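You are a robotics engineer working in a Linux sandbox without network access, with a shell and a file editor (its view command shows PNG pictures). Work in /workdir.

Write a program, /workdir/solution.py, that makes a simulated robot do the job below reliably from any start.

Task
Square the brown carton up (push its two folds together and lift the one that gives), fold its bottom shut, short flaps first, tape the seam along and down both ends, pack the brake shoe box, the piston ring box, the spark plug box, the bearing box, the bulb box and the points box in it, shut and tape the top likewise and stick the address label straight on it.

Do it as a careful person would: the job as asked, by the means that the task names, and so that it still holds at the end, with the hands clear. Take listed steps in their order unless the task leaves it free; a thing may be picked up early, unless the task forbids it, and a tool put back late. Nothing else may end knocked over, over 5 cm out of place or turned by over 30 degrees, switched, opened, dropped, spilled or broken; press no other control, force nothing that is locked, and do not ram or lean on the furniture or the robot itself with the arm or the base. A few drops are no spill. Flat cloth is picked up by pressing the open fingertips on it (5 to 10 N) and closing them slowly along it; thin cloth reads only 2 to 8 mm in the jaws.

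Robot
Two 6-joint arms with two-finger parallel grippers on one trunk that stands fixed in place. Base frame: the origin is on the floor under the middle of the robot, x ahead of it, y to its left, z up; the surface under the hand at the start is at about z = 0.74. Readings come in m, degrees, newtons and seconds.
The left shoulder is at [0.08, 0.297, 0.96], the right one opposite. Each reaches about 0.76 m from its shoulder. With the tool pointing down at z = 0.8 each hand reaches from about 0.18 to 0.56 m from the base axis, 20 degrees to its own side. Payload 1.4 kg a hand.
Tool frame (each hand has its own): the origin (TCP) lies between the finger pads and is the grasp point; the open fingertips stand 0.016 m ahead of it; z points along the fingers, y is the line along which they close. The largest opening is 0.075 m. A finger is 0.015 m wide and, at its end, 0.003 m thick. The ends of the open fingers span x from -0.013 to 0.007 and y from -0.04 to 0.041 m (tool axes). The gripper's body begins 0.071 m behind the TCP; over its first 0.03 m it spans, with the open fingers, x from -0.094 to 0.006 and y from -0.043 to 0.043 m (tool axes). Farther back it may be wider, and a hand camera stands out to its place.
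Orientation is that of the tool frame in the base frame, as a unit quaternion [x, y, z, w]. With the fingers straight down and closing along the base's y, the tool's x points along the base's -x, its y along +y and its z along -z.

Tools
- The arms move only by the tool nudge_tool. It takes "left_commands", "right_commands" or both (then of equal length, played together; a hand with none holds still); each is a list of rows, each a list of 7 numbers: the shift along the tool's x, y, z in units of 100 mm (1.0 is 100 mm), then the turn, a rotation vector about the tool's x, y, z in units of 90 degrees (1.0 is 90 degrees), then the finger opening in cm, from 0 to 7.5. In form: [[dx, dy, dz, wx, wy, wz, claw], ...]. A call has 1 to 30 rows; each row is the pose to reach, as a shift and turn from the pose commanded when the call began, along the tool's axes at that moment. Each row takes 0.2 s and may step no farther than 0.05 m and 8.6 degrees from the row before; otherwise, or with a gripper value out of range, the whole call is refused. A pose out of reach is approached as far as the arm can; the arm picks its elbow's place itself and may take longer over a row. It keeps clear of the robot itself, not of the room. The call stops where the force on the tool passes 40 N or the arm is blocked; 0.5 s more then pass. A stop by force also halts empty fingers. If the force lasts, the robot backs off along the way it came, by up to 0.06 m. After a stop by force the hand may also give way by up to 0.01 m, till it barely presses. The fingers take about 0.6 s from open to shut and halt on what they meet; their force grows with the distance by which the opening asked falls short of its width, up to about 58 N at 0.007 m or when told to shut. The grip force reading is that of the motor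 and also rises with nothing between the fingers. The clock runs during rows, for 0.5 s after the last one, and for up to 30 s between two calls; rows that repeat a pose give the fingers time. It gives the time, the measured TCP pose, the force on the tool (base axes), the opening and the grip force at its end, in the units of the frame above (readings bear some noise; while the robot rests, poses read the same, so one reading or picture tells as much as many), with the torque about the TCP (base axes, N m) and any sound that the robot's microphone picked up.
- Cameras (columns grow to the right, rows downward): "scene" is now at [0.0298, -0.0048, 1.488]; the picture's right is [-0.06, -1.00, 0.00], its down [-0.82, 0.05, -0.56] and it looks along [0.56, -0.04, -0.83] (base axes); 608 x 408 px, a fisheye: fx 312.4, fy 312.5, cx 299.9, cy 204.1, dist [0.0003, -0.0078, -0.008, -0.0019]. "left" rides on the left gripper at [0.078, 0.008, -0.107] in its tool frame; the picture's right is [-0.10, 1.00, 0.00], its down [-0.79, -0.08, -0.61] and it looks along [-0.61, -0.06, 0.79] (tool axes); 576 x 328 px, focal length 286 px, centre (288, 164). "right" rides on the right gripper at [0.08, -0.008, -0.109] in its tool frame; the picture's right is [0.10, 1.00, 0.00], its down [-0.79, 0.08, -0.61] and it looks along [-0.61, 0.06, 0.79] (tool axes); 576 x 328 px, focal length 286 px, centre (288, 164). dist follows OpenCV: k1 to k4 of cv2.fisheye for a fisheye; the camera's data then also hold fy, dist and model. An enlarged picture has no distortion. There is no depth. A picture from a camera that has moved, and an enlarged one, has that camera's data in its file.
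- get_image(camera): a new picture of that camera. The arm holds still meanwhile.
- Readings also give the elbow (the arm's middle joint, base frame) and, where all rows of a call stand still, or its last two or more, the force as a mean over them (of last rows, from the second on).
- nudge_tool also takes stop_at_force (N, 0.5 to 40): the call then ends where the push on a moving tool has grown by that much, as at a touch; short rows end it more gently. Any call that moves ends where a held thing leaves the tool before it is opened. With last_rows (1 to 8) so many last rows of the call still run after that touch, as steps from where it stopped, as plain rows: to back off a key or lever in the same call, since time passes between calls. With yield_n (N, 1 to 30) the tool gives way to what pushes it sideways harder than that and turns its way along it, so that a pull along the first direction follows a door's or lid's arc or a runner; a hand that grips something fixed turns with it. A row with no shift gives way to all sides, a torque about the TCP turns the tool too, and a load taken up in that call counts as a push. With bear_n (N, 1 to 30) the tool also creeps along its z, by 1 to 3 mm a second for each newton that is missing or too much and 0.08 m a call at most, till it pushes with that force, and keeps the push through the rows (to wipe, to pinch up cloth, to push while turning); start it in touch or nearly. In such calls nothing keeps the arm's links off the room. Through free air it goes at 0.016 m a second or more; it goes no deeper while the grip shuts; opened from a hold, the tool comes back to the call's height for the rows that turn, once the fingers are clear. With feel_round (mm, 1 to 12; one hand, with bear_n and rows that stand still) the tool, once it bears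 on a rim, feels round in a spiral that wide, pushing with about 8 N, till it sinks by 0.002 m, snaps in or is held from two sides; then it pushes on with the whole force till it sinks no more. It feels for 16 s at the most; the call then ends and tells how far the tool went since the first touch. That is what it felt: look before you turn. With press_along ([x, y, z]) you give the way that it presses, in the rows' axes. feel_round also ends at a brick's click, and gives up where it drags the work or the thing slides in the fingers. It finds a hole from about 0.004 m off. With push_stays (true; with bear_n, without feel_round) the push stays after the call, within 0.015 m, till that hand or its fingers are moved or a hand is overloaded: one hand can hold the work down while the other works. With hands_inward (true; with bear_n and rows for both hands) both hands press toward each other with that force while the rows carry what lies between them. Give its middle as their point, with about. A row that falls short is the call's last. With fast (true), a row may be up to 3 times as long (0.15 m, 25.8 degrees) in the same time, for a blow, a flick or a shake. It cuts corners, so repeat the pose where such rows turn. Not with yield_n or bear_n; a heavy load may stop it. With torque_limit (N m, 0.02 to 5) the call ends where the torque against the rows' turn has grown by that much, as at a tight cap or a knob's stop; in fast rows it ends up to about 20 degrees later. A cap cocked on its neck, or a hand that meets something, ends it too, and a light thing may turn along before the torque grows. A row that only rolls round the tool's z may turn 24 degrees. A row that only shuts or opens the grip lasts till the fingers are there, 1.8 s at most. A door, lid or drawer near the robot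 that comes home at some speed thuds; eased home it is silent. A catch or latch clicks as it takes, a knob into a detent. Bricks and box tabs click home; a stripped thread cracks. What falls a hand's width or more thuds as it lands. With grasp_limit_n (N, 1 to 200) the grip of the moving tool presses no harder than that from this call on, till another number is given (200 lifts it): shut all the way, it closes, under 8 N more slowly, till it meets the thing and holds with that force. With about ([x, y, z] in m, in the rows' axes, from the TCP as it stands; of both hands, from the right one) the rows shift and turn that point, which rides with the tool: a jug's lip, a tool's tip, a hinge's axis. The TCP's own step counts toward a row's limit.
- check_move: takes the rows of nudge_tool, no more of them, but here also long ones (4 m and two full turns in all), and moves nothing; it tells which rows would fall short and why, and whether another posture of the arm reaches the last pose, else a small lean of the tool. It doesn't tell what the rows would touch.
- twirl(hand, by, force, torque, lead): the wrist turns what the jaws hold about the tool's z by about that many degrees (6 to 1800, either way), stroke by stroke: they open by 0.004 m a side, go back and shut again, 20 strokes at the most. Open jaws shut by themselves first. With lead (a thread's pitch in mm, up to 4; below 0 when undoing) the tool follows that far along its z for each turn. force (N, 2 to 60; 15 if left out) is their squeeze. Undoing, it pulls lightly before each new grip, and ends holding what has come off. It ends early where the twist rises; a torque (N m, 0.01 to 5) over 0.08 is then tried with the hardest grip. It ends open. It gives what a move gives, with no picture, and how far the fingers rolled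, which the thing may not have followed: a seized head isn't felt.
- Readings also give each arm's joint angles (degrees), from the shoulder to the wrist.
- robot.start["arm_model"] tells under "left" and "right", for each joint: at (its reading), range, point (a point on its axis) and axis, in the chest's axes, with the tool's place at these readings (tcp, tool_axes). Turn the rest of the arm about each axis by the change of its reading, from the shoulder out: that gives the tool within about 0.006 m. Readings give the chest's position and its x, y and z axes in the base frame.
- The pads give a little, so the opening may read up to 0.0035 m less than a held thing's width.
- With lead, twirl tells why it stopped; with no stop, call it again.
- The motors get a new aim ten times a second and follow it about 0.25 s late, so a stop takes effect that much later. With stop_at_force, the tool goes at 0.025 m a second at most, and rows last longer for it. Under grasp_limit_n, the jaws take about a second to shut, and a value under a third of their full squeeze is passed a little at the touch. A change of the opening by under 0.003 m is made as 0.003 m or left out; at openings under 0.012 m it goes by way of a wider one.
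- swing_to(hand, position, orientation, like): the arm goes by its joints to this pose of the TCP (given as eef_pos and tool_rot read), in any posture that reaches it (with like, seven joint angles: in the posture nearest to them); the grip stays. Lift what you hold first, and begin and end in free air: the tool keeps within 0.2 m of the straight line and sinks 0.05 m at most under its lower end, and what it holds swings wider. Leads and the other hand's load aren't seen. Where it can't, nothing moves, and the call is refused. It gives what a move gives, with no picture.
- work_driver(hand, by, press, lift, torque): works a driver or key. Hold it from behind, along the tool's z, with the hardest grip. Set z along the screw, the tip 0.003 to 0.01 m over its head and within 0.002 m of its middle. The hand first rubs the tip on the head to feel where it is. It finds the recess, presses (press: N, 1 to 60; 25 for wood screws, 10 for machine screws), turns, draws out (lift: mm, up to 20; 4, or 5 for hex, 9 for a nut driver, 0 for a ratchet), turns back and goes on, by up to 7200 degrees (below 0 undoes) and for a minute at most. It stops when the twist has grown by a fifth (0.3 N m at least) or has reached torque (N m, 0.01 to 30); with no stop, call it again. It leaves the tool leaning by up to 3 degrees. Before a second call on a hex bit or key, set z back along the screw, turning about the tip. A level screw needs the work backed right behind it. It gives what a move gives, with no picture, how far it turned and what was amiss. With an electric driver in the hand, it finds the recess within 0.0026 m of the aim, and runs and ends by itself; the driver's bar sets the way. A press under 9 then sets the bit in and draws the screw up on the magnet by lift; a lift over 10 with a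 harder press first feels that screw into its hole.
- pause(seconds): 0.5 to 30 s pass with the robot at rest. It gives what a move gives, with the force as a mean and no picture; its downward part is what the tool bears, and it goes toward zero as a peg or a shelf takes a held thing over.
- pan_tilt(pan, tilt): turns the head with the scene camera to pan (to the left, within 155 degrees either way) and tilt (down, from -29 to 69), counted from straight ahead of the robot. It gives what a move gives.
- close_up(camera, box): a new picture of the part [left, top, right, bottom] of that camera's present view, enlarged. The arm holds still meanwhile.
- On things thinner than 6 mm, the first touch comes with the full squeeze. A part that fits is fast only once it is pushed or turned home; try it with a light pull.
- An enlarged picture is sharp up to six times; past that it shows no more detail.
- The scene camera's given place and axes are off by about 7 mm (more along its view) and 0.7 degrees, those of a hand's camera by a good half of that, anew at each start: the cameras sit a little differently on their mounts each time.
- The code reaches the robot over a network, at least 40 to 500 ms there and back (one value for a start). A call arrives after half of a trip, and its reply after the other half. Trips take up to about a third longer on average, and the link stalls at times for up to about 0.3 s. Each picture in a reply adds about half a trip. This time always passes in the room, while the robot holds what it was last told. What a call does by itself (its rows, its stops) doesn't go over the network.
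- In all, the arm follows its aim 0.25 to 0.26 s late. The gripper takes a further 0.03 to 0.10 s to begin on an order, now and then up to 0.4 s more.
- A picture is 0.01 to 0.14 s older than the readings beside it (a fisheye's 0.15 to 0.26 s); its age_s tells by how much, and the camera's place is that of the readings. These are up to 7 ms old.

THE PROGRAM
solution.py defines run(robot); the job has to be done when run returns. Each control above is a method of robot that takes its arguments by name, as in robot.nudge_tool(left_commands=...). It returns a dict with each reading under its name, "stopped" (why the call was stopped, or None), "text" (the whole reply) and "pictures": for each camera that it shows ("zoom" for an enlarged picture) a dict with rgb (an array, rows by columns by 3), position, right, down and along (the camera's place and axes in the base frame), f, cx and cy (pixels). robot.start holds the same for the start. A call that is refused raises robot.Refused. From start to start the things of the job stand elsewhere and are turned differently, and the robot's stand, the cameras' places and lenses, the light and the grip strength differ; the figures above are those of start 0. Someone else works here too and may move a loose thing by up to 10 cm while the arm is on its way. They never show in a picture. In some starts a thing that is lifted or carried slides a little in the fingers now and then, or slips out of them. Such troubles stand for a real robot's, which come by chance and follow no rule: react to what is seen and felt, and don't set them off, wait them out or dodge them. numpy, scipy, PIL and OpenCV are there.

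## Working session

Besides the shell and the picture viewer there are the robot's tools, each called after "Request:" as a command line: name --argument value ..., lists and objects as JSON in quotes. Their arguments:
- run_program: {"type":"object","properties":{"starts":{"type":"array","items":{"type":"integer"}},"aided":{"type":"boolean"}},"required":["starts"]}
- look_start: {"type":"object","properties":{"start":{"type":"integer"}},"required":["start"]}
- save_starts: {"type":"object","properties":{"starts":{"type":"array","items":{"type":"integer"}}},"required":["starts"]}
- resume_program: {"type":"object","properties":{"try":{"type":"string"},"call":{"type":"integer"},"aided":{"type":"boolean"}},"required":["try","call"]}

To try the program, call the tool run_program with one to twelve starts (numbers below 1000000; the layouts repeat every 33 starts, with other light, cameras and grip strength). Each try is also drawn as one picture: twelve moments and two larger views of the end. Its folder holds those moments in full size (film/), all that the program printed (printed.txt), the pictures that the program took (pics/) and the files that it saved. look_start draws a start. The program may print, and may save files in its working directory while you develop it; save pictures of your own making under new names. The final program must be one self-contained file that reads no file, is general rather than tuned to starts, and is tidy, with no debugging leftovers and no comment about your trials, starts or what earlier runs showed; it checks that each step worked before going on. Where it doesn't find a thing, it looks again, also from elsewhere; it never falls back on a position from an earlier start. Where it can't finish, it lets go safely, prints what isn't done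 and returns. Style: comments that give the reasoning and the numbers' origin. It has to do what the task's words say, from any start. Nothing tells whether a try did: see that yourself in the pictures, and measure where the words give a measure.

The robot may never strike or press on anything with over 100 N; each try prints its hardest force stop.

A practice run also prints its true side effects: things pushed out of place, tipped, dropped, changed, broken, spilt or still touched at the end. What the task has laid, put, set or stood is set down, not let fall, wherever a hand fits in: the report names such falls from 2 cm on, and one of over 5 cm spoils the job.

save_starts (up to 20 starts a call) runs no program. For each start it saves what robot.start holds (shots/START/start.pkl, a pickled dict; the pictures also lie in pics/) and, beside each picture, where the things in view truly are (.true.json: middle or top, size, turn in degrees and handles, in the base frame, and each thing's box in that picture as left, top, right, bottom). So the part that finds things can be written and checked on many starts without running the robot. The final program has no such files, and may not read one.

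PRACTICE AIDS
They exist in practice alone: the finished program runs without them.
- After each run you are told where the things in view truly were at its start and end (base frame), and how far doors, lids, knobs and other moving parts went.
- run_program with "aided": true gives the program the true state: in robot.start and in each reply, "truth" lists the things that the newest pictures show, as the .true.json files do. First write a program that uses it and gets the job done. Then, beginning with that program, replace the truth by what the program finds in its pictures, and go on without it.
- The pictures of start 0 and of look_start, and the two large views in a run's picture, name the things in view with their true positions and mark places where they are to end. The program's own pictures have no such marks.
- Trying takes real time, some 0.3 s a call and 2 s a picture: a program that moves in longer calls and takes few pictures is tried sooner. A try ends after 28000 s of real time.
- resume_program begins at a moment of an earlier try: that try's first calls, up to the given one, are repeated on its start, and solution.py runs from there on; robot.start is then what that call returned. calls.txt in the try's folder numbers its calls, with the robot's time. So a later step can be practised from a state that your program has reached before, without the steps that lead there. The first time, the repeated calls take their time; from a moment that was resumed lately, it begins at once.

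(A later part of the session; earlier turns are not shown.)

Request:
run_program --starts '[196,197,200,201,202,203,204,205,206,207,208,227]'

```text
start 196: the program ran to its end; ended at 1767 s after 1029 calls; force stops 0; side effects: none; picture: runs/147_start196/film.png
truly, at the start (base frame, m): brown carton middle [0.47, 0.075, 0.742], turned -68.0 degrees; brake shoe box middle [0.456, 0.465, 0.758], turned 174.0 degrees; brown carton inside top [0.429, 0.059, 0.818], turned -68.0 degrees; piston ring box middle [0.679, 0.439, 0.749], turned -72.0 degrees; spark plug box middle [0.572, 0.343, 0.753], turned -93.0 degrees; bearing box middle [0.46, 0.35, 0.751], turned 117.0 degrees; bulb box middle [0.618, 0.222, 0.759], turned -19.0 degrees; points box middle [0.379, 0.252, 0.752], turned -58.0 degrees; address label middle [0.664, -0.404, 0.815], turned -82.0 degrees; brown carton left bottom flap middle [0.379, 0.076, 0.748], turned to 0.0 degrees (shut 90.0, open 0.0); brown carton front bottom flap middle [0.388, 0.042, 0.742], turned to 0.0 degrees (shut 90.0, open 0.0); brown carton back bottom flap middle [0.443, -0.097, 0.751], turned to 0.0 degrees (shut 90.0, open 0.0); brown carton left wall middle [0.458, 0.108, 0.748], turned to 2.0 degrees (shut 90.0, open 0.0); brown carton back wall middle [0.526, -0.064, 0.751], turned to 178.0 degrees (shut 90.0, open 0.0); brown carton left top flap middle [0.537, 0.139, 0.748], turned to 0.0 degrees (shut 90.0, open 0.0); brown carton front top flap middle [0.553, 0.108, 0.742], turned to 0.0 degrees (shut 90.0, open 0.0)
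truly, at the end (base frame, m): brown carton middle [0.504, 0.006, 0.792], turned -109.0 degrees; piston ring box middle [0.407, 0.036, 0.814], turned -107.0 degrees; address label middle [0.445, 0.018, 0.845], turned -19.0 degrees; red tape gun middle [0.516, -0.235, 0.769], turned 2.0 degrees; brown carton right top flap middle [0.404, -0.04, 0.839], turned to 90.0 degrees (shut 90.0, open 0.0); brown carton right wall middle [0.393, -0.077, 0.792], turned to 87.4 degrees (shut 90.0, open 0.0); brown carton left wall middle [0.467, 0.134, 0.792], turned to 87.4 degrees (shut 90.0, open 0.0); label feeder middle [0.69, -0.4, 0.777], turned -83.0 degrees; brown carton front top flap middle [0.468, 0.019, 0.843], turned to 90.3 degrees (shut 90.0, open 0.0)
truly, parts that move: brown carton left bottom flap turns from 90 (shut) to 0 (open) degrees: 0 at the start, 0 to 150.7 on the way, 89.7 at the end; brown carton front bottom flap turns from 90 (shut) to 0 (open) degrees: 0 at the start, -0.7 to 90.3 on the way, 90 at the end; brown carton back bottom flap turns from 90 (shut) to 0 (open) degrees: 0 at the start, -1.2 to 90.3 on the way, 90 at the end; brown carton left wall turns from 90 (shut) to 0 (open) degrees: 2 at the start, 2 to 135 on the way, 87.4 at the end; brown carton back wall turns from 90 (shut) to 0 (open) degrees: 178 at the start, 45 to 178 on the way, 92.6 at the end; brown carton left top flap turns from 90 (shut) to 0 (open) degrees: 0 at the start, 0 to 152.5 on the way, 90.6 at the end; brown carton front top flap turns from 90 (shut) to 0 (open) degrees: 0 at the start, -0.3 to 90.3 on the way, 90.3 at the end; brown carton back top flap turns from 90 (shut) to 0 (open) degrees: 0 at the start, 0 to 90.3 on the way, 90.2 at the end
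the bulb box is not to be seen; moving the carton aside
Done.

start 197: the program ran to its end; ended at 1623 s after 932 calls; force stops 0; side effects: none; picture: runs/147_start197/film.png
truly, at the start (base frame, m): brown carton middle [0.426, -0.071, 0.742], turned -89.0 degrees; brake shoe box middle [0.606, 0.328, 0.758], turned -61.0 degrees; brown carton inside top [0.381, -0.072, 0.818], turned -89.0 degrees; piston ring box middle [0.658, -0.04, 0.749], turned 110.0 degrees; spark plug box middle [0.409, 0.154, 0.753], turned -25.0 degrees; bearing box middle [0.53, 0.17, 0.751], turned 140.0 degrees; bulb box middle [0.368, 0.288, 0.759], turned -136.0 degrees; points box middle [0.777, 0.188, 0.752], turned 78.0 degrees; address label middle [0.573, -0.546, 0.815], turned -84.0 degrees; brown carton front bottom flap middle [0.337, -0.072, 0.742], turned to 0.0 degrees (shut 90.0, open 0.0); brown carton back bottom flap middle [0.339, -0.222, 0.751], turned to 0.0 degrees (shut 90.0, open 0.0); brown carton left bottom flap middle [0.34, -0.037, 0.748], turned to 0.0 degrees (shut 90.0, open 0.0); brown carton back wall middle [0.428, -0.221, 0.751], turned to 178.0 degrees (shut 90.0, open 0.0); brown carton left wall middle [0.425, -0.036, 0.748], turned to 2.0 degrees (shut 90.0, open 0.0); brown carton front top flap middle [0.514, -0.069, 0.742], turned to 0.0 degrees (shut 90.0, open 0.0); brown carton back top flap middle [0.517, -0.219, 0.751], turned to 0.0 degrees (shut 90.0, open 0.0)
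truly, at the end (base frame, m): piston ring box middle [0.41, 0.039, 0.814], turned 153.0 degrees; address label middle [0.455, 0.012, 0.845], turned -29.0 degrees; red tape gun middle [0.481, -0.392, 0.769], turned 4.0 degrees; steel plate middle [0.443, 0.54, 0.753], turned -80.0 degrees; brown carton right top flap middle [0.399, -0.039, 0.839], turned to 90.0 degrees (shut 90.0, open 0.0); plate rest middle [0.518, 0.54, 0.746], turned -90.0 degrees; steel plate middle [0.593, 0.54, 0.753], turned -60.0 degrees; brown carton right wall middle [0.382, -0.073, 0.792], turned to 87.4 degrees (shut 90.0, open 0.0); brown carton front top flap middle [0.472, 0.009, 0.843], turned to 90.3 degrees (shut 90.0, open 0.0); brown carton left wall middle [0.49, 0.123, 0.792], turned to 87.4 degrees (shut 90.0, open 0.0)
truly, parts that move: brown carton front bottom flap turns from 90 (shut) to 0 (open) degrees: 0 at the start, -0.8 to 90.4 on the way, 90 at the end; brown carton back bottom flap turns from 90 (shut) to 0 (open) degrees: 0 at the start, -2.3 to 90.3 on the way, 90 at the end; brown carton left bottom flap turns from 90 (shut) to 0 (open) degrees: 0 at the start, 0 to 153.8 on the way, 89.7 at the end; brown carton back wall turns from 90 (shut) to 0 (open) degrees: 178 at the start, 45 to 178 on the way, 92.6 at the end; brown carton left wall turns from 90 (shut) to 0 (open) degrees: 2 at the start, 2 to 135 on the way, 87.4 at the end; brown carton front top flap turns from 90 (shut) to 0 (open) degrees: 0 at the start, -0.6 to 90.3 on the way, 90.3 at the end; brown carton back top flap turns from 90 (shut) to 0 (open) degrees: 0 at the start, 0 to 90.3 on the way, 90.2 at the end; brown carton left top flap turns from 90 (shut) to 0 (open) degrees: 0 at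 the start, 0 to 152.5 on the way, 90.6 at the end
the points box has moved; trying again
Done.

start 200: the program ran to its end; ended at 1618 s after 975 calls; force stops 0; side effects: none; picture: runs/147_start200/film.png
truly, at the start (base frame, m): brown carton middle [0.47, -0.02, 0.742], turned -87.0 degrees; brake shoe box middle [0.732, 0.26, 0.758], turned 60.0 degrees; brown carton inside top [0.425, -0.022, 0.818], turned -87.0 degrees; piston ring box middle [0.749, 0.058, 0.749], turned 79.0 degrees; spark plug box middle [0.492, 0.28, 0.753], turned 49.0 degrees; bearing box middle [0.592, 0.182, 0.751], turned -28.0 degrees; bulb box middle [0.473, 0.189, 0.759], turned 166.0 degrees; points box middle [0.681, 0.402, 0.752], turned -51.0 degrees; address label middle [0.767, -0.427, 0.815], turned -77.0 degrees; brown carton front bottom flap middle [0.381, -0.024, 0.742], turned to 0.0 degrees (shut 90.0, open 0.0); brown carton left bottom flap middle [0.383, 0.011, 0.748], turned to 0.0 degrees (shut 90.0, open 0.0); brown carton back bottom flap middle [0.387, -0.174, 0.751], turned to 0.0 degrees (shut 90.0, open 0.0); brown carton left wall middle [0.468, 0.015, 0.748], turned to 2.0 degrees (shut 90.0, open 0.0); brown carton back wall middle [0.476, -0.17, 0.751], turned to 178.0 degrees (shut 90.0, open 0.0); steel plate middle [0.493, 0.59, 0.753], turned -80.0 degrees; brown carton left top flap middle [0.553, 0.019, 0.748], turned to 0.0 degrees (shut 90.0, open 0.0)
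truly, at the end (base frame, m): brown carton middle [0.402, 0.087, 0.792], turned 38.0 degrees; piston ring box middle [0.469, 0.006, 0.814], turned -142.0 degrees; address label middle [0.46, 0.01, 0.845], turned -52.0 degrees; red tape gun middle [0.538, -0.356, 0.769], turned 7.0 degrees; brown carton back top flap middle [0.474, -0.004, 0.843], turned to 90.2 degrees (shut 90.0, open 0.0); brown carton left top flap middle [0.392, -0.019, 0.839], turned to 90.4 degrees (shut 90.0, open 0.0); steel plate middle [0.493, 0.59, 0.753], turned -80.0 degrees; brown carton back wall middle [0.497, -0.034, 0.792], turned to 90.2 degrees (shut 90.0, open 0.0); plate rest middle [0.568, 0.59, 0.746], turned -90.0 degrees; brown carton left wall middle [0.362, -0.043, 0.792], turned to 89.8 degrees (shut 90.0, open 0.0)
truly, parts that move: brown carton front bottom flap turns from 90 (shut) to 0 (open) degrees: 0 at the start, -1 to 90.4 on the way, 90 at the end; brown carton left bottom flap turns from 90 (shut) to 0 (open) degrees: 0 at the start, 0 to 154.9 on the way, 89.7 at the end; brown carton back bottom flap turns from 90 (shut) to 0 (open) degrees: 0 at the start, -0.8 to 90.4 on the way, 90 at the end; brown carton left wall turns from 90 (shut) to 0 (open) degrees: 2 at the start, 2 to 135 on the way, 89.8 at the end; brown carton back wall turns from 90 (shut) to 0 (open) degrees: 178 at the start, 45 to 178 on the way, 90.2 at the end; brown carton left top flap turns from 90 (shut) to 0 (open) degrees: 0 at the start, 0 to 152.4 on the way, 90.4 at the end; brown carton back top flap turns from 90 (shut) to 0 (open) degrees: 0 at the start, 0 to 90.4 on the way, 90.2 at the end; brown carton front top flap turns from 90 (shut) to 0 (open) degrees: 0 at the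 start, -0.5 to 90.3 on the way, 90.2 at the end
the points box is not in the hand; trying again
Done.

start 201: the program ran to its end; ended at 1584 s after 938 calls; force stops 0; side effects: none; picture: runs/147_start201/film.png
truly, at the start (base frame, m): brown carton middle [0.374, -0.061, 0.742], turned -84.0 degrees; brake shoe box middle [0.549, 0.357, 0.758], turned 19.0 degrees; brown carton inside top [0.33, -0.066, 0.818], turned -84.0 degrees; piston ring box middle [0.587, -0.079, 0.749], turned -34.0 degrees; spark plug box middle [0.572, 0.099, 0.753], turned 75.0 degrees; bearing box middle [0.323, 0.129, 0.751], turned -61.0 degrees; bulb box middle [0.381, 0.272, 0.759], turned 143.0 degrees; points box middle [0.636, 0.176, 0.752], turned -84.0 degrees; address label middle [0.489, -0.538, 0.815], turned -86.0 degrees; brown carton back bottom flap middle [0.301, -0.219, 0.751], turned to 0.0 degrees (shut 90.0, open 0.0); brown carton front bottom flap middle [0.286, -0.07, 0.742], turned to 0.0 degrees (shut 90.0, open 0.0); brown carton back wall middle [0.389, -0.211, 0.751], turned to 178.0 degrees (shut 90.0, open 0.0); brown carton left bottom flap middle [0.286, -0.035, 0.748], turned to 0.0 degrees (shut 90.0, open 0.0); brown carton left wall middle [0.371, -0.026, 0.748], turned to 2.0 degrees (shut 90.0, open 0.0); brown carton back top flap middle [0.478, -0.202, 0.751], turned to 0.0 degrees (shut 90.0, open 0.0); brown carton left top flap middle [0.455, -0.018, 0.748], turned to 0.0 degrees (shut 90.0, open 0.0)
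truly, at the end (base frame, m): brown carton middle [0.367, 0.066, 0.792], turned 56.0 degrees; piston ring box middle [0.455, 0.012, 0.814], turned 147.0 degrees; address label middle [0.446, 0.01, 0.845], turned -34.0 degrees; red tape gun middle [0.453, -0.384, 0.769], turned 7.0 degrees; brown carton left top flap middle [0.389, -0.035, 0.839], turned to 90.4 degrees (shut 90.0, open 0.0); steel plate middle [0.393, 0.54, 0.753], turned -80.0 degrees; plate rest middle [0.468, 0.54, 0.746], turned -90.0 degrees; steel plate middle [0.543, 0.54, 0.753], turned -60.0 degrees; brown carton back top flap middle [0.465, 0.006, 0.843], turned to 90.2 degrees (shut 90.0, open 0.0); brown carton left wall middle [0.369, -0.067, 0.792], turned to 87.8 degrees (shut 90.0, open 0.0); label feeder middle [0.515, -0.536, 0.777], turned -86.0 degrees
truly, parts that move: brown carton back bottom flap turns from 90 (shut) to 0 (open) degrees: 0 at the start, -1.3 to 90.4 on the way, 90 at the end; brown carton front bottom flap turns from 90 (shut) to 0 (open) degrees: 0 at the start, -0.7 to 90.4 on the way, 90 at the end; brown carton back wall turns from 90 (shut) to 0 (open) degrees: 178 at the start, 45 to 178 on the way, 92.2 at the end; brown carton left bottom flap turns from 90 (shut) to 0 (open) degrees: 0 at the start, 0 to 154.8 on the way, 89.7 at the end; brown carton left wall turns from 90 (shut) to 0 (open) degrees: 2 at the start, 2 to 135 on the way, 87.8 at the end; brown carton back top flap turns from 90 (shut) to 0 (open) degrees: 0 at the start, 0 to 90.4 on the way, 90.2 at the end; brown carton left top flap turns from 90 (shut) to 0 (open) degrees: 0 at the start, 0 to 152.4 on the way, 90.4 at the end; brown carton front top flap turns from 90 (shut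) to 0 (open) degrees: 0 at the start, -0.7 to 90.3 on the way, 90.2 at the end
the bearing box has moved; trying again
Done.

start 202: the program ran to its end; ended at 2061 s after 1063 calls; force stops 0; side effects: none; picture: runs/147_start202/film.png
truly, at the start (base frame, m): brake shoe box middle [0.725, 0.493, 0.758], turned 98.0 degrees; brown carton inside top [0.483, 0.155, 0.818], turned -90.0 degrees; piston ring box middle [0.717, 0.002, 0.749], turned 22.0 degrees; spark plug box middle [0.578, 0.334, 0.753], turned 83.0 degrees; bearing box middle [0.688, 0.346, 0.751], turned -96.0 degrees; bulb box middle [0.42, 0.503, 0.759], turned -20.0 degrees; points box middle [0.414, 0.425, 0.752], turned 125.0 degrees; address label middle [0.643, -0.325, 0.815], turned -90.0 degrees; brown carton back bottom flap middle [0.439, 0.005, 0.751], turned to 0.0 degrees (shut 90.0, open 0.0); brown carton right bottom flap middle [0.443, -0.03, 0.744], turned to -0.0 degrees (shut 90.0, open 0.0); brown carton left bottom flap middle [0.443, 0.19, 0.748], turned to 0.0 degrees (shut 90.0, open 0.0); brown carton front bottom flap middle [0.439, 0.155, 0.742], turned to 0.0 degrees (shut 90.0, open 0.0); brown carton back wall middle [0.528, 0.005, 0.751], turned to 178.0 degrees (shut 90.0, open 0.0); brown carton left wall middle [0.528, 0.19, 0.748], turned to 2.0 degrees (shut 90.0, open 0.0); brown carton back top flap middle [0.617, 0.005, 0.751], turned to 0.0 degrees (shut 90.0, open 0.0); red tape gun middle [0.562, -0.198, 0.769], turned 5.0 degrees
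truly, at the end (base frame, m): brown carton middle [0.403, 0.097, 0.792], turned 30.0 degrees; piston ring box middle [0.459, 0.005, 0.814], turned 121.0 degrees; address label middle [0.449, 0.009, 0.845], turned -62.0 degrees; red tape gun middle [0.559, -0.201, 0.769], turned 1.0 degrees; label feeder middle [0.669, -0.325, 0.777], turned -90.0 degrees; brown carton back top flap middle [0.466, 0.0, 0.843], turned to 90.2 degrees (shut 90.0, open 0.0); brown carton left top flap middle [0.379, -0.004, 0.839], turned to 90.9 degrees (shut 90.0, open 0.0); brown carton back wall middle [0.485, -0.033, 0.792], turned to 92.6 degrees (shut 90.0, open 0.0)
truly, parts that move: brown carton back bottom flap turns from 90 (shut) to 0 (open) degrees: 0 at the start, -2.9 to 90.4 on the way, 90 at the end; brown carton right bottom flap turns from 90 (shut) to 0 (open) degrees: -0 at the start, -0 to 155.7 on the way, 89.7 at the end; brown carton left bottom flap turns from 90 (shut) to 0 (open) degrees: 0 at the start, -0.4 to 157.5 on the way, 89.7 at the end; brown carton front bottom flap turns from 90 (shut) to 0 (open) degrees: 0 at the start, -1.5 to 90.4 on the way, 90 at the end; brown carton back wall turns from 90 (shut) to 0 (open) degrees: 178 at the start, 45 to 178 on the way, 92.6 at the end; brown carton left wall turns from 90 (shut) to 0 (open) degrees: 2 at the start, 2 to 135 on the way, 87.4 at the end; brown carton back top flap turns from 90 (shut) to 0 (open) degrees: 0 at the start, 0 to 90.3 on the way, 90.2 at the end; brown carton left top flap turns from 90 (shut) to 0 (open) degrees: 0 at the start, 0 to 152.4 on the way, 90.9 at the end
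Done.

start 203: the program ran to its end; ended at 1528 s after 921 calls; force stops 0; side effects: none; picture: runs/147_start203/film.png
truly, at the start (base frame, m): brown carton middle [0.48, 0.03, 0.742], turned -111.0 degrees; brake shoe box middle [0.629, 0.398, 0.758], turned 78.0 degrees; brown carton inside top [0.438, 0.046, 0.818], turned -111.0 degrees; piston ring box middle [0.698, 0.112, 0.749], turned 132.0 degrees; spark plug box middle [0.458, 0.372, 0.753], turned 19.0 degrees; bearing box middle [0.36, 0.402, 0.751], turned -19.0 degrees; bulb box middle [0.34, 0.277, 0.759], turned -109.0 degrees; points box middle [0.635, 0.245, 0.752], turned 132.0 degrees; address label middle [0.598, -0.497, 0.815], turned -92.0 degrees; brown carton back bottom flap middle [0.343, -0.079, 0.751], turned to 0.0 degrees (shut 90.0, open 0.0); brown carton back wall middle [0.426, -0.11, 0.751], turned to 178.0 degrees (shut 90.0, open 0.0); steel plate middle [0.443, 0.59, 0.753], turned -80.0 degrees; brown carton front bottom flap middle [0.397, 0.061, 0.742], turned to 0.0 degrees (shut 90.0, open 0.0); brown carton left bottom flap middle [0.413, 0.093, 0.748], turned to 0.0 degrees (shut 90.0, open 0.0); clutch hub middle [0.448, 0.735, 0.754], turned -78.0 degrees; brown carton left wall middle [0.492, 0.062, 0.748], turned to 2.0 degrees (shut 90.0, open 0.0)
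truly, at the end (base frame, m): brown carton middle [0.376, 0.08, 0.792], turned 48.0 degrees; piston ring box middle [0.456, 0.01, 0.814], turned -41.0 degrees; address label middle [0.448, 0.02, 0.845], turned -41.0 degrees; red tape gun middle [0.492, -0.322, 0.769], turned 3.0 degrees; brown carton left top flap middle [0.384, -0.023, 0.839], turned to 90.6 degrees (shut 90.0, open 0.0); steel plate middle [0.443, 0.59, 0.753], turned -80.0 degrees; brown carton back top flap middle [0.465, 0.007, 0.843], turned to 90.2 degrees (shut 90.0, open 0.0); plate rest middle [0.518, 0.59, 0.746], turned -90.0 degrees; label feeder middle [0.624, -0.498, 0.777], turned -92.0 degrees; steel plate middle [0.593, 0.59, 0.753], turned -60.0 degrees; brown carton left wall middle [0.359, -0.052, 0.792], turned to 87.4 degrees (shut 90.0, open 0.0)
truly, parts that move: brown carton back bottom flap turns from 90 (shut) to 0 (open) degrees: 0 at the start, -2 to 90.3 on the way, 90 at the end; brown carton back wall turns from 90 (shut) to 0 (open) degrees: 178 at the start, 45 to 178 on the way, 92.6 at the end; brown carton front bottom flap turns from 90 (shut) to 0 (open) degrees: 0 at the start, -1.7 to 90.4 on the way, 90 at the end; brown carton left bottom flap turns from 90 (shut) to 0 (open) degrees: 0 at the start, 0 to 156.4 on the way, 89.7 at the end; brown carton left wall turns from 90 (shut) to 0 (open) degrees: 2 at the start, 2 to 135 on the way, 87.4 at the end; brown carton back top flap turns from 90 (shut) to 0 (open) degrees: 0 at the start, -0.1 to 90.4 on the way, 90.2 at the end; brown carton left top flap turns from 90 (shut) to 0 (open) degrees: 0 at the start, 0 to 152.4 on the way, 90.6 at the end; brown carton front top flap turns from 90 (shut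) to 0 (open) degrees: 0 at the start, -0.6 to 90.3 on the way, 90.2 at the end
the bulb box is not in the hand; trying again
Done.

start 204: the program ran to its end; ended at 1634 s after 883 calls; force stops 0; side effects: none; picture: runs/147_start204/film.png
truly, at the start (base frame, m): brown carton middle [0.428, 0.005, 0.742], turned -90.0 degrees; brake shoe box middle [0.633, 0.356, 0.758], turned 138.0 degrees; brown carton inside top [0.383, 0.005, 0.818], turned -90.0 degrees; piston ring box middle [0.319, 0.185, 0.749], turned -45.0 degrees; spark plug box middle [0.647, 0.238, 0.753], turned -120.0 degrees; bearing box middle [0.596, -0.023, 0.751], turned -162.0 degrees; bulb box middle [0.289, 0.289, 0.759], turned -14.0 degrees; points box middle [0.382, 0.402, 0.752], turned -140.0 degrees; address label middle [0.543, -0.475, 0.815], turned -90.0 degrees; brown carton front bottom flap middle [0.339, 0.005, 0.742], turned to 0.0 degrees (shut 90.0, open 0.0); brown carton back bottom flap middle [0.339, -0.145, 0.751], turned to 0.0 degrees (shut 90.0, open 0.0); brown carton left bottom flap middle [0.343, 0.04, 0.748], turned to 0.0 degrees (shut 90.0, open 0.0); brown carton back wall middle [0.428, -0.145, 0.751], turned to 178.0 degrees (shut 90.0, open 0.0); brown carton left wall middle [0.428, 0.04, 0.748], turned to 2.0 degrees (shut 90.0, open 0.0); brown carton front top flap middle [0.517, 0.005, 0.742], turned to 0.0 degrees (shut 90.0, open 0.0); brown carton left top flap middle [0.513, 0.04, 0.748], turned to 0.0 degrees (shut 90.0, open 0.0)
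truly, at the end (base frame, m): brown carton middle [0.384, 0.088, 0.792], turned 39.0 degrees; piston ring box middle [0.451, 0.01, 0.814], turned 131.0 degrees; address label middle [0.445, 0.012, 0.845], turned -51.0 degrees; red tape gun middle [0.461, -0.348, 0.769], turned 4.0 degrees; label feeder middle [0.569, -0.475, 0.777], turned -90.0 degrees; brown carton back top flap middle [0.461, 0.002, 0.843], turned to 90.2 degrees (shut 90.0, open 0.0); brown carton left top flap middle [0.377, -0.015, 0.839], turned to 90.6 degrees (shut 90.0, open 0.0); steel plate middle [0.393, 0.59, 0.753], turned -80.0 degrees; plate rest middle [0.468, 0.59, 0.746], turned -90.0 degrees; steel plate middle [0.543, 0.59, 0.753], turned -60.0 degrees
truly, parts that move: brown carton front bottom flap turns from 90 (shut) to 0 (open) degrees: 0 at the start, -0.8 to 90.4 on the way, 90 at the end; brown carton back bottom flap turns from 90 (shut) to 0 (open) degrees: 0 at the start, -1.6 to 90.3 on the way, 90 at the end; brown carton left bottom flap turns from 90 (shut) to 0 (open) degrees: 0 at the start, 0 to 154.5 on the way, 89.7 at the end; brown carton back wall turns from 90 (shut) to 0 (open) degrees: 178 at the start, 45 to 178 on the way, 92.1 at the end; brown carton left wall turns from 90 (shut) to 0 (open) degrees: 2 at the start, 2 to 135 on the way, 87.9 at the end; brown carton front top flap turns from 90 (shut) to 0 (open) degrees: 0 at the start, -0.6 to 90.4 on the way, 90.2 at the end; brown carton left top flap turns from 90 (shut) to 0 (open) degrees: 0 at the start, 0 to 152.3 on the way, 90.6 at the end; brown carton back top flap turns from 90 (shut) to 0 (open) degrees: 0 at the start, 0 to 90.4 on the way, 90.2 at the end
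stopped in row 7 (left hand): the held thing left the tool; the commanded pose is now the measured one; trying again
Done.

start 205: the program ran to its end; ended at 1487 s after 892 calls; force stops 0; side effects: none; picture: runs/147_start205/film.png
truly, at the start (base frame, m): brown carton middle [0.491, -0.001, 0.742], turned -92.0 degrees; brake shoe box middle [0.67, 0.36, 0.758], turned 144.0 degrees; brown carton inside top [0.446, 0.0, 0.818], turned -92.0 degrees; piston ring box middle [0.435, 0.284, 0.749], turned 30.0 degrees; spark plug box middle [0.415, 0.168, 0.753], turned -40.0 degrees; bearing box middle [0.543, 0.404, 0.751], turned 94.0 degrees; bulb box middle [0.456, 0.389, 0.759], turned -78.0 degrees; points box middle [0.672, 0.2, 0.752], turned -51.0 degrees; address label middle [0.652, -0.493, 0.815], turned -95.0 degrees; brown carton back bottom flap middle [0.398, -0.148, 0.751], turned to 0.0 degrees (shut 90.0, open 0.0); brown carton front bottom flap middle [0.402, 0.002, 0.742], turned to 0.0 degrees (shut 90.0, open 0.0); brown carton left bottom flap middle [0.407, 0.037, 0.748], turned to 0.0 degrees (shut 90.0, open 0.0); brown carton back wall middle [0.486, -0.151, 0.751], turned to 178.0 degrees (shut 90.0, open 0.0); brown carton left wall middle [0.492, 0.034, 0.748], turned to 2.0 degrees (shut 90.0, open 0.0); brown carton back top flap middle [0.575, -0.153, 0.751], turned to 0.0 degrees (shut 90.0, open 0.0); brown carton front top flap middle [0.579, -0.003, 0.742], turned to 0.0 degrees (shut 90.0, open 0.0)
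truly, at the end (base frame, m): brown carton middle [0.402, 0.091, 0.792], turned 38.0 degrees; piston ring box middle [0.47, 0.013, 0.814], turned -140.0 degrees; address label middle [0.461, 0.014, 0.845], turned -55.0 degrees; red tape gun middle [0.588, -0.331, 0.769], turned 14.0 degrees; steel plate middle [0.493, 0.59, 0.753], turned -80.0 degrees; brown carton back top flap middle [0.478, 0.004, 0.843], turned to 90.2 degrees (shut 90.0, open 0.0); brown carton left top flap middle [0.393, -0.012, 0.839], turned to 90.4 degrees (shut 90.0, open 0.0); plate rest middle [0.568, 0.59, 0.746], turned -90.0 degrees
truly, parts that move: brown carton back bottom flap turns from 90 (shut) to 0 (open) degrees: 0 at the start, -2.3 to 90.4 on the way, 90 at the end; brown carton front bottom flap turns from 90 (shut) to 0 (open) degrees: 0 at the start, -0.8 to 90.4 on the way, 90 at the end; brown carton left bottom flap turns from 90 (shut) to 0 (open) degrees: 0 at the start, 0 to 155 on the way, 89.7 at the end; brown carton back wall turns from 90 (shut) to 0 (open) degrees: 178 at the start, 45 to 178 on the way, 92.6 at the end; brown carton left wall turns from 90 (shut) to 0 (open) degrees: 2 at the start, 2 to 135 on the way, 87.4 at the end; brown carton back top flap turns from 90 (shut) to 0 (open) degrees: 0 at the start, 0 to 90.4 on the way, 90.2 at the end; brown carton front top flap turns from 90 (shut) to 0 (open) degrees: 0 at the start, -0.4 to 90.3 on the way, 90.2 at the end; brown carton left top flap turns from 90 (shut) to 0 (open) degrees: 0 at the start, 0 to 152.4 on the way, 90.4 at the end
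Done.

start 206: the program ran to its end; ended at 1796 s after 871 calls; force stops 2, the hardest at 40 N; side effects: none; picture: runs/147_start206/film.png
truly, at the start (base frame, m): brown carton middle [0.445, 0.079, 0.742], turned -88.0 degrees; brake shoe box middle [0.523, 0.505, 0.758], turned -1.0 degrees; brown carton inside top [0.4, 0.078, 0.818], turned -88.0 degrees; piston ring box middle [0.51, 0.293, 0.749], turned 1.0 degrees; spark plug box middle [0.622, 0.344, 0.753], turned 174.0 degrees; bearing box middle [0.477, 0.373, 0.751], turned -106.0 degrees; bulb box middle [0.373, 0.276, 0.759], turned -134.0 degrees; points box middle [0.264, 0.286, 0.752], turned -51.0 degrees; brown carton back bottom flap middle [0.362, -0.074, 0.751], turned to 0.0 degrees (shut 90.0, open 0.0); brown carton front bottom flap middle [0.356, 0.076, 0.742], turned to 0.0 degrees (shut 90.0, open 0.0); brown carton left bottom flap middle [0.359, 0.111, 0.748], turned to 0.0 degrees (shut 90.0, open 0.0); brown carton back wall middle [0.451, -0.07, 0.751], turned to 178.0 degrees (shut 90.0, open 0.0); brown carton left wall middle [0.444, 0.115, 0.748], turned to 2.0 degrees (shut 90.0, open 0.0); brown carton back top flap middle [0.54, -0.067, 0.751], turned to 0.0 degrees (shut 90.0, open 0.0); red tape gun middle [0.418, -0.249, 0.769], turned 1.0 degrees; brown carton front top flap middle [0.534, 0.083, 0.742], turned to 0.0 degrees (shut 90.0, open 0.0)
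truly, at the end (base frame, m): brown carton middle [0.45, 0.104, 0.792], turned -30.0 degrees; brake shoe box middle [0.431, 0.015, 0.764], turned 59.0 degrees; piston ring box middle [0.392, 0.008, 0.814], turned 60.0 degrees; spark plug box middle [0.469, -0.025, 0.76], turned -134.0 degrees; points box middle [0.316, 0.036, 0.775], turned 149.0 degrees; address label middle [0.454, -0.394, 0.815], turned -80.0 degrees; label feeder middle [0.479, -0.39, 0.777], turned -80.0 degrees; red tape gun middle [0.417, -0.249, 0.769], turned -111.0 degrees; brown carton back top flap middle [0.376, -0.022, 0.88], turned to 11.4 degrees (shut 90.0, open 0.0); brown carton front top flap middle [0.447, 0.099, 0.881], turned to 8.4 degrees (shut 90.0, open 0.0); brown carton right top flap middle [0.474, 0.001, 0.84], turned to 88.7 degrees (shut 90.0, open 0.0); brown carton right wall middle [0.507, -0.019, 0.792], turned to 90.0 degrees (shut 90.0, open 0.0); carton leaflet middle [0.704, -0.06, 0.873], turned -91.0 degrees; brown carton back wall middle [0.372, -0.028, 0.792], turned to 90.0 degrees (shut 90.0, open 0.0)
truly, parts that move: brown carton back bottom flap turns from 90 (shut) to 0 (open) degrees: 0 at the start, -3.4 to 90.4 on the way, 90 at the end; brown carton front bottom flap turns from 90 (shut) to 0 (open) degrees: 0 at the start, -0.6 to 90.4 on the way, 90 at the end; brown carton left bottom flap turns from 90 (shut) to 0 (open) degrees: 0 at the start, -0.6 to 155.9 on the way, 89.8 at the end; brown carton back wall turns from 90 (shut) to 0 (open) degrees: 178 at the start, 45 to 178 on the way, 90 at the end; brown carton left wall turns from 90 (shut) to 0 (open) degrees: 2 at the start, 2 to 135 on the way, 89.9 at the end; brown carton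 back top flap turns from 90 (shut) to 0 (open) degrees: 0 at the start, -0.4 to 25 on the way, 11.4 at the end; brown carton front top flap turns from 90 (shut) to 0 (open) degrees: 0 at the start, -0.6 to 21.5 on the way, 8.4 at the end; brown carton left top flap turns from 90 (shut) to 0 (open) degrees: 0 at the start, 0 to 125.5 on the way, 76.7 at the end
a long flap has not given way; trying again
a long flap has not given way; trying again
stopped in row 4 (right hand): the force on the tool passed its limit at 40 N (the readings are from after the stop); the commanded pose is now the measured one; trying again
stopped in row 30 (right hand): the force on the tool passed its limit at 40 N (the readings are from after the stop); the commanded pose is now the measured one; trying again
Stopped: a long flap has not given way. Not done: folding the long top flaps, taping the top, sticking on the label, putting the tape gun back

start 207: the program ran to its end; ended at 1487 s after 893 calls; force stops 0; side effects: none; picture: runs/147_start207/film.png
truly, at the start (base frame, m): brown carton middle [0.432, 0.143, 0.742], turned -69.0 degrees; brake shoe box middle [0.592, 0.459, 0.758], turned -88.0 degrees; brown carton inside top [0.391, 0.127, 0.818], turned -69.0 degrees; piston ring box middle [0.586, 0.282, 0.749], turned 24.0 degrees; spark plug box middle [0.509, 0.54, 0.753], turned 89.0 degrees; bearing box middle [0.486, 0.364, 0.751], turned 3.0 degrees; bulb box middle [0.354, 0.503, 0.759], turned -145.0 degrees; points box middle [0.419, 0.347, 0.752], turned -83.0 degrees; address label middle [0.604, -0.384, 0.815], turned -83.0 degrees; brown carton front bottom flap middle [0.349, 0.111, 0.742], turned to 0.0 degrees (shut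 90.0, open 0.0); brown carton left bottom flap middle [0.34, 0.145, 0.748], turned to 0.0 degrees (shut 90.0, open 0.0); brown carton back bottom flap middle [0.403, -0.029, 0.751], turned to 0.0 degrees (shut 90.0, open 0.0); brown carton left wall middle [0.42, 0.176, 0.748], turned to 2.0 degrees (shut 90.0, open 0.0); brown carton back wall middle [0.486, 0.003, 0.751], turned to 178.0 degrees (shut 90.0, open 0.0); brown carton left top flap middle [0.499, 0.206, 0.748], turned to 0.0 degrees (shut 90.0, open 0.0); brown carton front top flap middle [0.515, 0.175, 0.742], turned to 0.0 degrees (shut 90.0, open 0.0)
truly, at the end (base frame, m): brown carton middle [0.488, -0.011, 0.792], turned -126.0 degrees; piston ring box middle [0.401, 0.049, 0.814], turned -33.0 degrees; address label middle [0.443, 0.015, 0.845], turned -36.0 degrees; red tape gun middle [0.47, -0.233, 0.769], turned 7.0 degrees; label feeder middle [0.63, -0.381, 0.777], turned -83.0 degrees; brown carton right top flap middle [0.379, -0.026, 0.839], turned to 90.0 degrees (shut 90.0, open 0.0); brown carton front top flap middle [0.457, 0.012, 0.843], turned to 90.3 degrees (shut 90.0, open 0.0); brown carton right wall middle [0.358, -0.058, 0.792], turned to 87.5 degrees (shut 90.0, open 0.0)
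truly, parts that move: brown carton front bottom flap turns from 90 (shut) to 0 (open) degrees: 0 at the start, -1.9 to 90.3 on the way, 90 at the end; brown carton left bottom flap turns from 90 (shut) to 0 (open) degrees: 0 at the start, 0 to 152.4 on the way, 89.7 at the end; brown carton back bottom flap turns from 90 (shut) to 0 (open) degrees: 0 at the start, -2.7 to 90.4 on the way, 90 at the end; brown carton left wall turns from 90 (shut) to 0 (open) degrees: 2 at the start, 2 to 135 on the way, 87.5 at the end; brown carton back wall turns from 90 (shut) to 0 (open) degrees: 178 at the start, 45 to 178 on the way, 92.5 at the end; brown carton left top flap turns from 90 (shut) to 0 (open) degrees: 0 at the start, 0 to 152.4 on the way, 90.4 at the end; brown carton front top flap turns from 90 (shut) to 0 (open) degrees: 0 at the start, -0.8 to 90.3 on the way, 90.3 at the end; brown carton back top flap turns from 90 (shut) to 0 (open) degrees: 0 at the start, 0 to 90.4 on the way, 90.2 at the end
the brake shoe box has moved; trying again
Done.

start 208: the program ran to its end; ended at 1754 s after 998 calls; force stops 0; side effects: none; picture: runs/147_start208/film.png
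truly, at the start (base frame, m): brown carton middle [0.464, 0.087, 0.742], turned -99.0 degrees; brake shoe box middle [0.386, 0.327, 0.758], turned -57.0 degrees; brown carton inside top [0.42, 0.093, 0.818], turned -99.0 degrees; piston ring box middle [0.558, 0.271, 0.749], turned 4.0 degrees; spark plug box middle [0.695, 0.277, 0.753], turned -90.0 degrees; bearing box middle [0.673, 0.413, 0.751], turned 94.0 degrees; bulb box middle [0.442, 0.529, 0.759], turned 35.0 degrees; points box middle [0.514, 0.414, 0.752], turned -67.0 degrees; address label middle [0.692, -0.375, 0.815], turned -90.0 degrees; brown carton back bottom flap middle [0.354, -0.048, 0.751], turned to 0.0 degrees (shut 90.0, open 0.0); brown carton back wall middle [0.442, -0.061, 0.751], turned to 178.0 degrees (shut 90.0, open 0.0); brown carton front bottom flap middle [0.377, 0.1, 0.742], turned to 0.0 degrees (shut 90.0, open 0.0); brown carton left bottom flap middle [0.386, 0.134, 0.748], turned to 0.0 degrees (shut 90.0, open 0.0); brown carton back top flap middle [0.529, -0.075, 0.751], turned to 0.0 degrees (shut 90.0, open 0.0); brown carton left wall middle [0.47, 0.121, 0.748], turned to 2.0 degrees (shut 90.0, open 0.0); red tape gun middle [0.501, -0.254, 0.769], turned -6.0 degrees
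truly, at the end (base frame, m): brown carton middle [0.388, 0.093, 0.792], turned 32.0 degrees; piston ring box middle [0.446, 0.005, 0.814], turned 32.0 degrees; address label middle [0.443, 0.007, 0.845], turned -58.0 degrees; red tape gun middle [0.502, -0.253, 0.769], turned -5.0 degrees; brown carton back top flap middle [0.454, -0.001, 0.843], turned to 90.2 degrees (shut 90.0, open 0.0); brown carton back wall middle [0.474, -0.034, 0.792], turned to 92.6 degrees (shut 90.0, open 0.0); brown carton left top flap middle [0.367, -0.008, 0.839], turned to 90.5 degrees (shut 90.0, open 0.0); label feeder middle [0.718, -0.375, 0.777], turned -90.0 degrees
truly, parts that move: brown carton back bottom flap turns from 90 (shut) to 0 (open) degrees: 0 at the start, -4.9 to 90.4 on the way, 90 at the end; brown carton back wall turns from 90 (shut) to 0 (open) degrees: 178 at the start, 45 to 178 on the way, 92.6 at the end; brown carton front bottom flap turns from 90 (shut) to 0 (open) degrees: 0 at the start, -1.5 to 90.3 on the way, 90 at the end; brown carton left bottom flap turns from 90 (shut) to 0 (open) degrees: 0 at the start, 0 to 152 on the way, 89.7 at the end; brown carton back top flap turns from 90 (shut) to 0 (open) degrees: 0 at the start, -0.5 to 90.4 on the way, 90.2 at the end; brown carton left wall turns from 90 (shut) to 0 (open) degrees: 2 at the start, 2 to 135 on the way, 87.4 at the end; brown carton left top flap turns from 90 (shut) to 0 (open) degrees: 0 at the start, 0 to 152.4 on the way, 90.5 at the end; brown carton front top flap turns from 90 (shut) to 0 (open) degrees: 0 at the start, -0.7 to 90.3 on the way, 90.2 at the end
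Done.

start 227: the program ran to its end; ended at 1976 s after 1176 calls; force stops 0; side effects: points box was let fall 2 cm into its place; picture: runs/147_start227/film.png
truly, at the start (base frame, m): brown carton middle [0.407, -0.025, 0.742], turned -91.0 degrees; brake shoe box middle [0.46, 0.313, 0.758], turned -173.0 degrees; brown carton inside top [0.362, -0.025, 0.818], turned -91.0 degrees; piston ring box middle [0.302, 0.195, 0.749], turned 46.0 degrees; spark plug box middle [0.564, 0.112, 0.753], turned 167.0 degrees; bearing box middle [0.406, 0.21, 0.751], turned -102.0 degrees; bulb box middle [0.275, 0.331, 0.759], turned 54.0 degrees; points box middle [0.611, 0.214, 0.752], turned -56.0 degrees; address label middle [0.604, -0.497, 0.815], turned -74.0 degrees; brown carton back bottom flap middle [0.317, -0.174, 0.751], turned to 0.0 degrees (shut 90.0, open 0.0); brown carton front bottom flap middle [0.318, -0.024, 0.742], turned to 0.0 degrees (shut 90.0, open 0.0); brown carton left bottom flap middle [0.322, 0.011, 0.748], turned to 0.0 degrees (shut 90.0, open 0.0); brown carton back wall middle [0.406, -0.175, 0.751], turned to 178.0 degrees (shut 90.0, open 0.0); brown carton left wall middle [0.407, 0.01, 0.748], turned to 2.0 degrees (shut 90.0, open 0.0); brown carton back top flap middle [0.494, -0.176, 0.751], turned to 0.0 degrees (shut 90.0, open 0.0); brown carton front top flap middle [0.496, -0.026, 0.742], turned to 0.0 degrees (shut 90.0, open 0.0)
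truly, at the end (base frame, m): piston ring box middle [0.401, 0.034, 0.814], turned -7.0 degrees; address label middle [0.461, 0.015, 0.845], turned -12.0 degrees; red tape gun middle [0.393, -0.368, 0.769], turned -12.0 degrees; brown carton right top flap middle [0.417, -0.042, 0.839], turned to 90.0 degrees (shut 90.0, open 0.0); brown carton right wall middle [0.412, -0.08, 0.792], turned to 87.7 degrees (shut 90.0, open 0.0); label feeder middle [0.629, -0.49, 0.777], turned -74.0 degrees; brown carton left top flap middle [0.444, 0.103, 0.839], turned to 90.3 degrees (shut 90.0, open 0.0); steel plate middle [0.493, 0.59, 0.753], turned -60.0 degrees; brown carton left wall middle [0.449, 0.141, 0.792], turned to 87.7 degrees (shut 90.0, open 0.0); brown carton front top flap middle [0.469, 0.027, 0.843], turned to 90.3 degrees (shut 90.0, open 0.0); plate rest middle [0.418, 0.59, 0.746], turned -90.0 degrees; steel plate middle [0.343, 0.59, 0.753], turned -80.0 degrees
truly, parts that move: brown carton back bottom flap turns from 90 (shut) to 0 (open) degrees: 0 at the start, -0.8 to 90.4 on the way, 90 at the end; brown carton front bottom flap turns from 90 (shut) to 0 (open) degrees: 0 at the start, -0.8 to 90.4 on the way, 90 at the end; brown carton left bottom flap turns from 90 (shut) to 0 (open) degrees: 0 at the start, 0 to 154.3 on the way, 89.7 at the end; brown carton back wall turns from 90 (shut) to 0 (open) degrees: 178 at the start, 45 to 178 on the way, 92.3 at the end; brown carton left wall turns from 90 (shut) to 0 (open) degrees: 2 at the start, 2 to 135 on the way, 87.7 at the end; brown carton back top flap turns from 90 (shut) to 0 (open) degrees: 0 at the start, -2 to 90.3 on the way, 90.2 at the end; brown carton front top flap turns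 from 90 (shut) to 0 (open) degrees: 0 at the start, -1 to 90.3 on the way, 90.3 at the end; brown carton left top flap turns from 90 (shut) to 0 (open) degrees: 0 at the start, 0 to 152.4 on the way, 90.3 at the end
the tape has not been laid in one piece; trying again
the tape has not been laid in one piece; trying again
Done.
```

```bash
cd /workdir; ls runs/147_start206; ls runs/147_start206/pics | grep png | tr '\n' ' ' | tail -c 2500; echo; sed -n 640,660p runs/147_start206/calls.txt | cut -c1-200; cat dev/ends.py
```

```text
calls.txt
film
film.png
pics
printed.txt
solution.py
png 096_zoom.png 097_zoom.png 098_zoom.png 099_zoom.png 100_zoom.png 101_zoom.png 102_zoom.png 103_zoom.png 104_zoom.png 106_zoom.png 107_zoom.png 110_zoom.png 112_left.png 129_zoom.png 130_zoom.png 131_zoom.png 132_zoom.png 133_zoom.png 134_zoom.png 135_zoom.png 138_zoom.png 140_left.png 158_zoom.png 159_zoom.png 160_zoom.png 162_zoom.png 163_zoom.png 164_zoom.png 165_zoom.png 167_zoom.png 169_left.png 187_zoom.png 188_zoom.png 189_zoom.png 190_zoom.png 191_zoom.png 192_zoom.png 193_zoom.png 195_zoom.png 197_left.png 214_zoom.png 215_zoom.png 216_zoom.png 217_zoom.png 218_zoom.png 220_zoom.png 221_zoom.png 223_zoom.png 225_left.png 244_zoom.png 245_zoom.png 246_zoom.png 247_zoom.png 248_zoom.png 249_zoom.png 250_zoom.png 254_zoom.png 259_zoom.png 265_zoom.png 280_zoom.png 284_zoom.png 289_zoom.png 294_zoom.png 316_zoom.png 317_zoom.png 318_zoom.png 319_zoom.png 323_zoom.png 338_zoom.png 339_zoom.png 343_zoom.png 356_zoom.png 362_zoom.png 380_zoom.png 381_zoom.png 382_zoom.png 389_zoom.png 393_zoom.png 398_zoom.png 403_zoom.png 406_zoom.png 416_zoom.png 423_zoom.png 428_zoom.png 429_zoom.png 430_zoom.png 436_zoom.png 441_zoom.png 443_zoom.png 459_zoom.png 461_zoom.png 468_zoom.png 470_zoom.png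 476_zoom.png 556_zoom.png 557_zoom.png 558_zoom.png 559_zoom.png 562_zoom.png 566_zoom.png 570_zoom.png 575_zoom.png 576_zoom.png 579_zoom.png 589_zoom.png 590_zoom.png 591_zoom.png 596_zoom.png 608_zoom.png 609_zoom.png 610_zoom.png 611_zoom.png 612_zoom.png 613_zoom.png 614_zoom.png 615_zoom.png 616_zoom.png 618_zoom.png 620_left.png 628_zoom.png 636_zoom.png 637_zoom.png 638_zoom.png 639_zoom.png 640_zoom.png 641_zoom.png 642_zoom.png 644_zoom.png 646_left.png 655_zoom.png 662_zoom.png 663_zoom.png 664_zoom.png 665_zoom.png 666_zoom.png 667_zoom.png 670_zoom.png 672_left.png 681_zoom.png 688_zoom.png 689_zoom.png 690_zoom.png 691_zoom.png 692_zoom.png 694_zoom.png 696_left.png 709_zoom.png 716_zoom.png 717_zoom.png 718_zoom.png 719_zoom.png 721_zoom.png 723_left.png 731_zoom.png 732_zoom.png 734_zoom.png 744_zoom.png 745_zoom.png 746_zoom.png 748_zoom.png 750_left.png 760_zoom.png 767_zoom.png 770_zoom.png 775_zoom.png 779_zoom.png 796_zoom.png 797_zoom.png 798_zoom.png 802_zoom.png 806_zoom.png 814_zoom.png 818_zoom.png 821_zoom.png 831_zoom.png 836_zoom.png 842_zoom.png 847_zoom.png 851_zoom.png 861_zoom.png 866_zoom.png 869_zoom.png 873_zoom.png 876_zoom.png 890_zoom.png 899_zoom.png 905_zoom.png 909_zoom.png 915_zoom.png 921_zoom.png 924_zoom.png 934_zoom.png 
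640 1268.8 s nudge_tool
641 1270.2 s nudge_tool
642 1271.6 s nudge_tool
643 1274.5 s nudge_tool
644 1277.1 s nudge_tool
645 1282.7 s nudge_tool
646 1284.0 s nudge_tool
647 1285.3 s nudge_tool
648 1285.9 s close_up
649 1288.6 s nudge_tool
650 1291.0 s nudge_tool
651 1293.5 s nudge_tool
652 1295.7 s nudge_tool
653 1299.2 s nudge_tool
654 1303.9 s nudge_tool
655 1304.3 s close_up
656 1305.1 s close_up
657 1305.9 s close_up
658 1306.7 s close_up
659 1311.0 s nudge_tool
660 1311.4 s close_up
exec(open('/workdir/dev/rep.py').read())
ims=[]
for d in sorted(glob.glob(f'/workdir/runs/{sys.argv[1]}_*')):
    fs=sorted(glob.glob(d+'/pics/*zoom*.png'),key=lambda f:int(os.path.basename(f).split('_')[0]))
    for f in fs[::-1]:
        p=loadpic(f); q=vec(.44,.02,.83)-p['position']
        x,y,z=(q@p[k] for k in('right','down','along'))
        if abs(p['cx']+p['f']*x/z-304)<110: break
    x,y,z=(q@p[k] for k in('right','down','along')); u,v=p['cx']+p['f']*x/z,p['cy']+p['f']*y/z; r=p['f']*.165/z
    im=cv2.warpAffine(p['rgb'][...,::-1],np.array([[160/r,0,160-u*160/r],[0,160/r,150-v*160/r]]),(320,320)); cv2.putText(im,d[-3:],(3,18),0,.6,(255,255,255),2); ims.append(im)
ims+=[ims[0]*0]*(-len(ims)%4)
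cv2.imwrite('/workdir/v/m.png',np.vstack([np.hstack(ims[k:k+4]) for k in range(0,len(ims),4)]))
```

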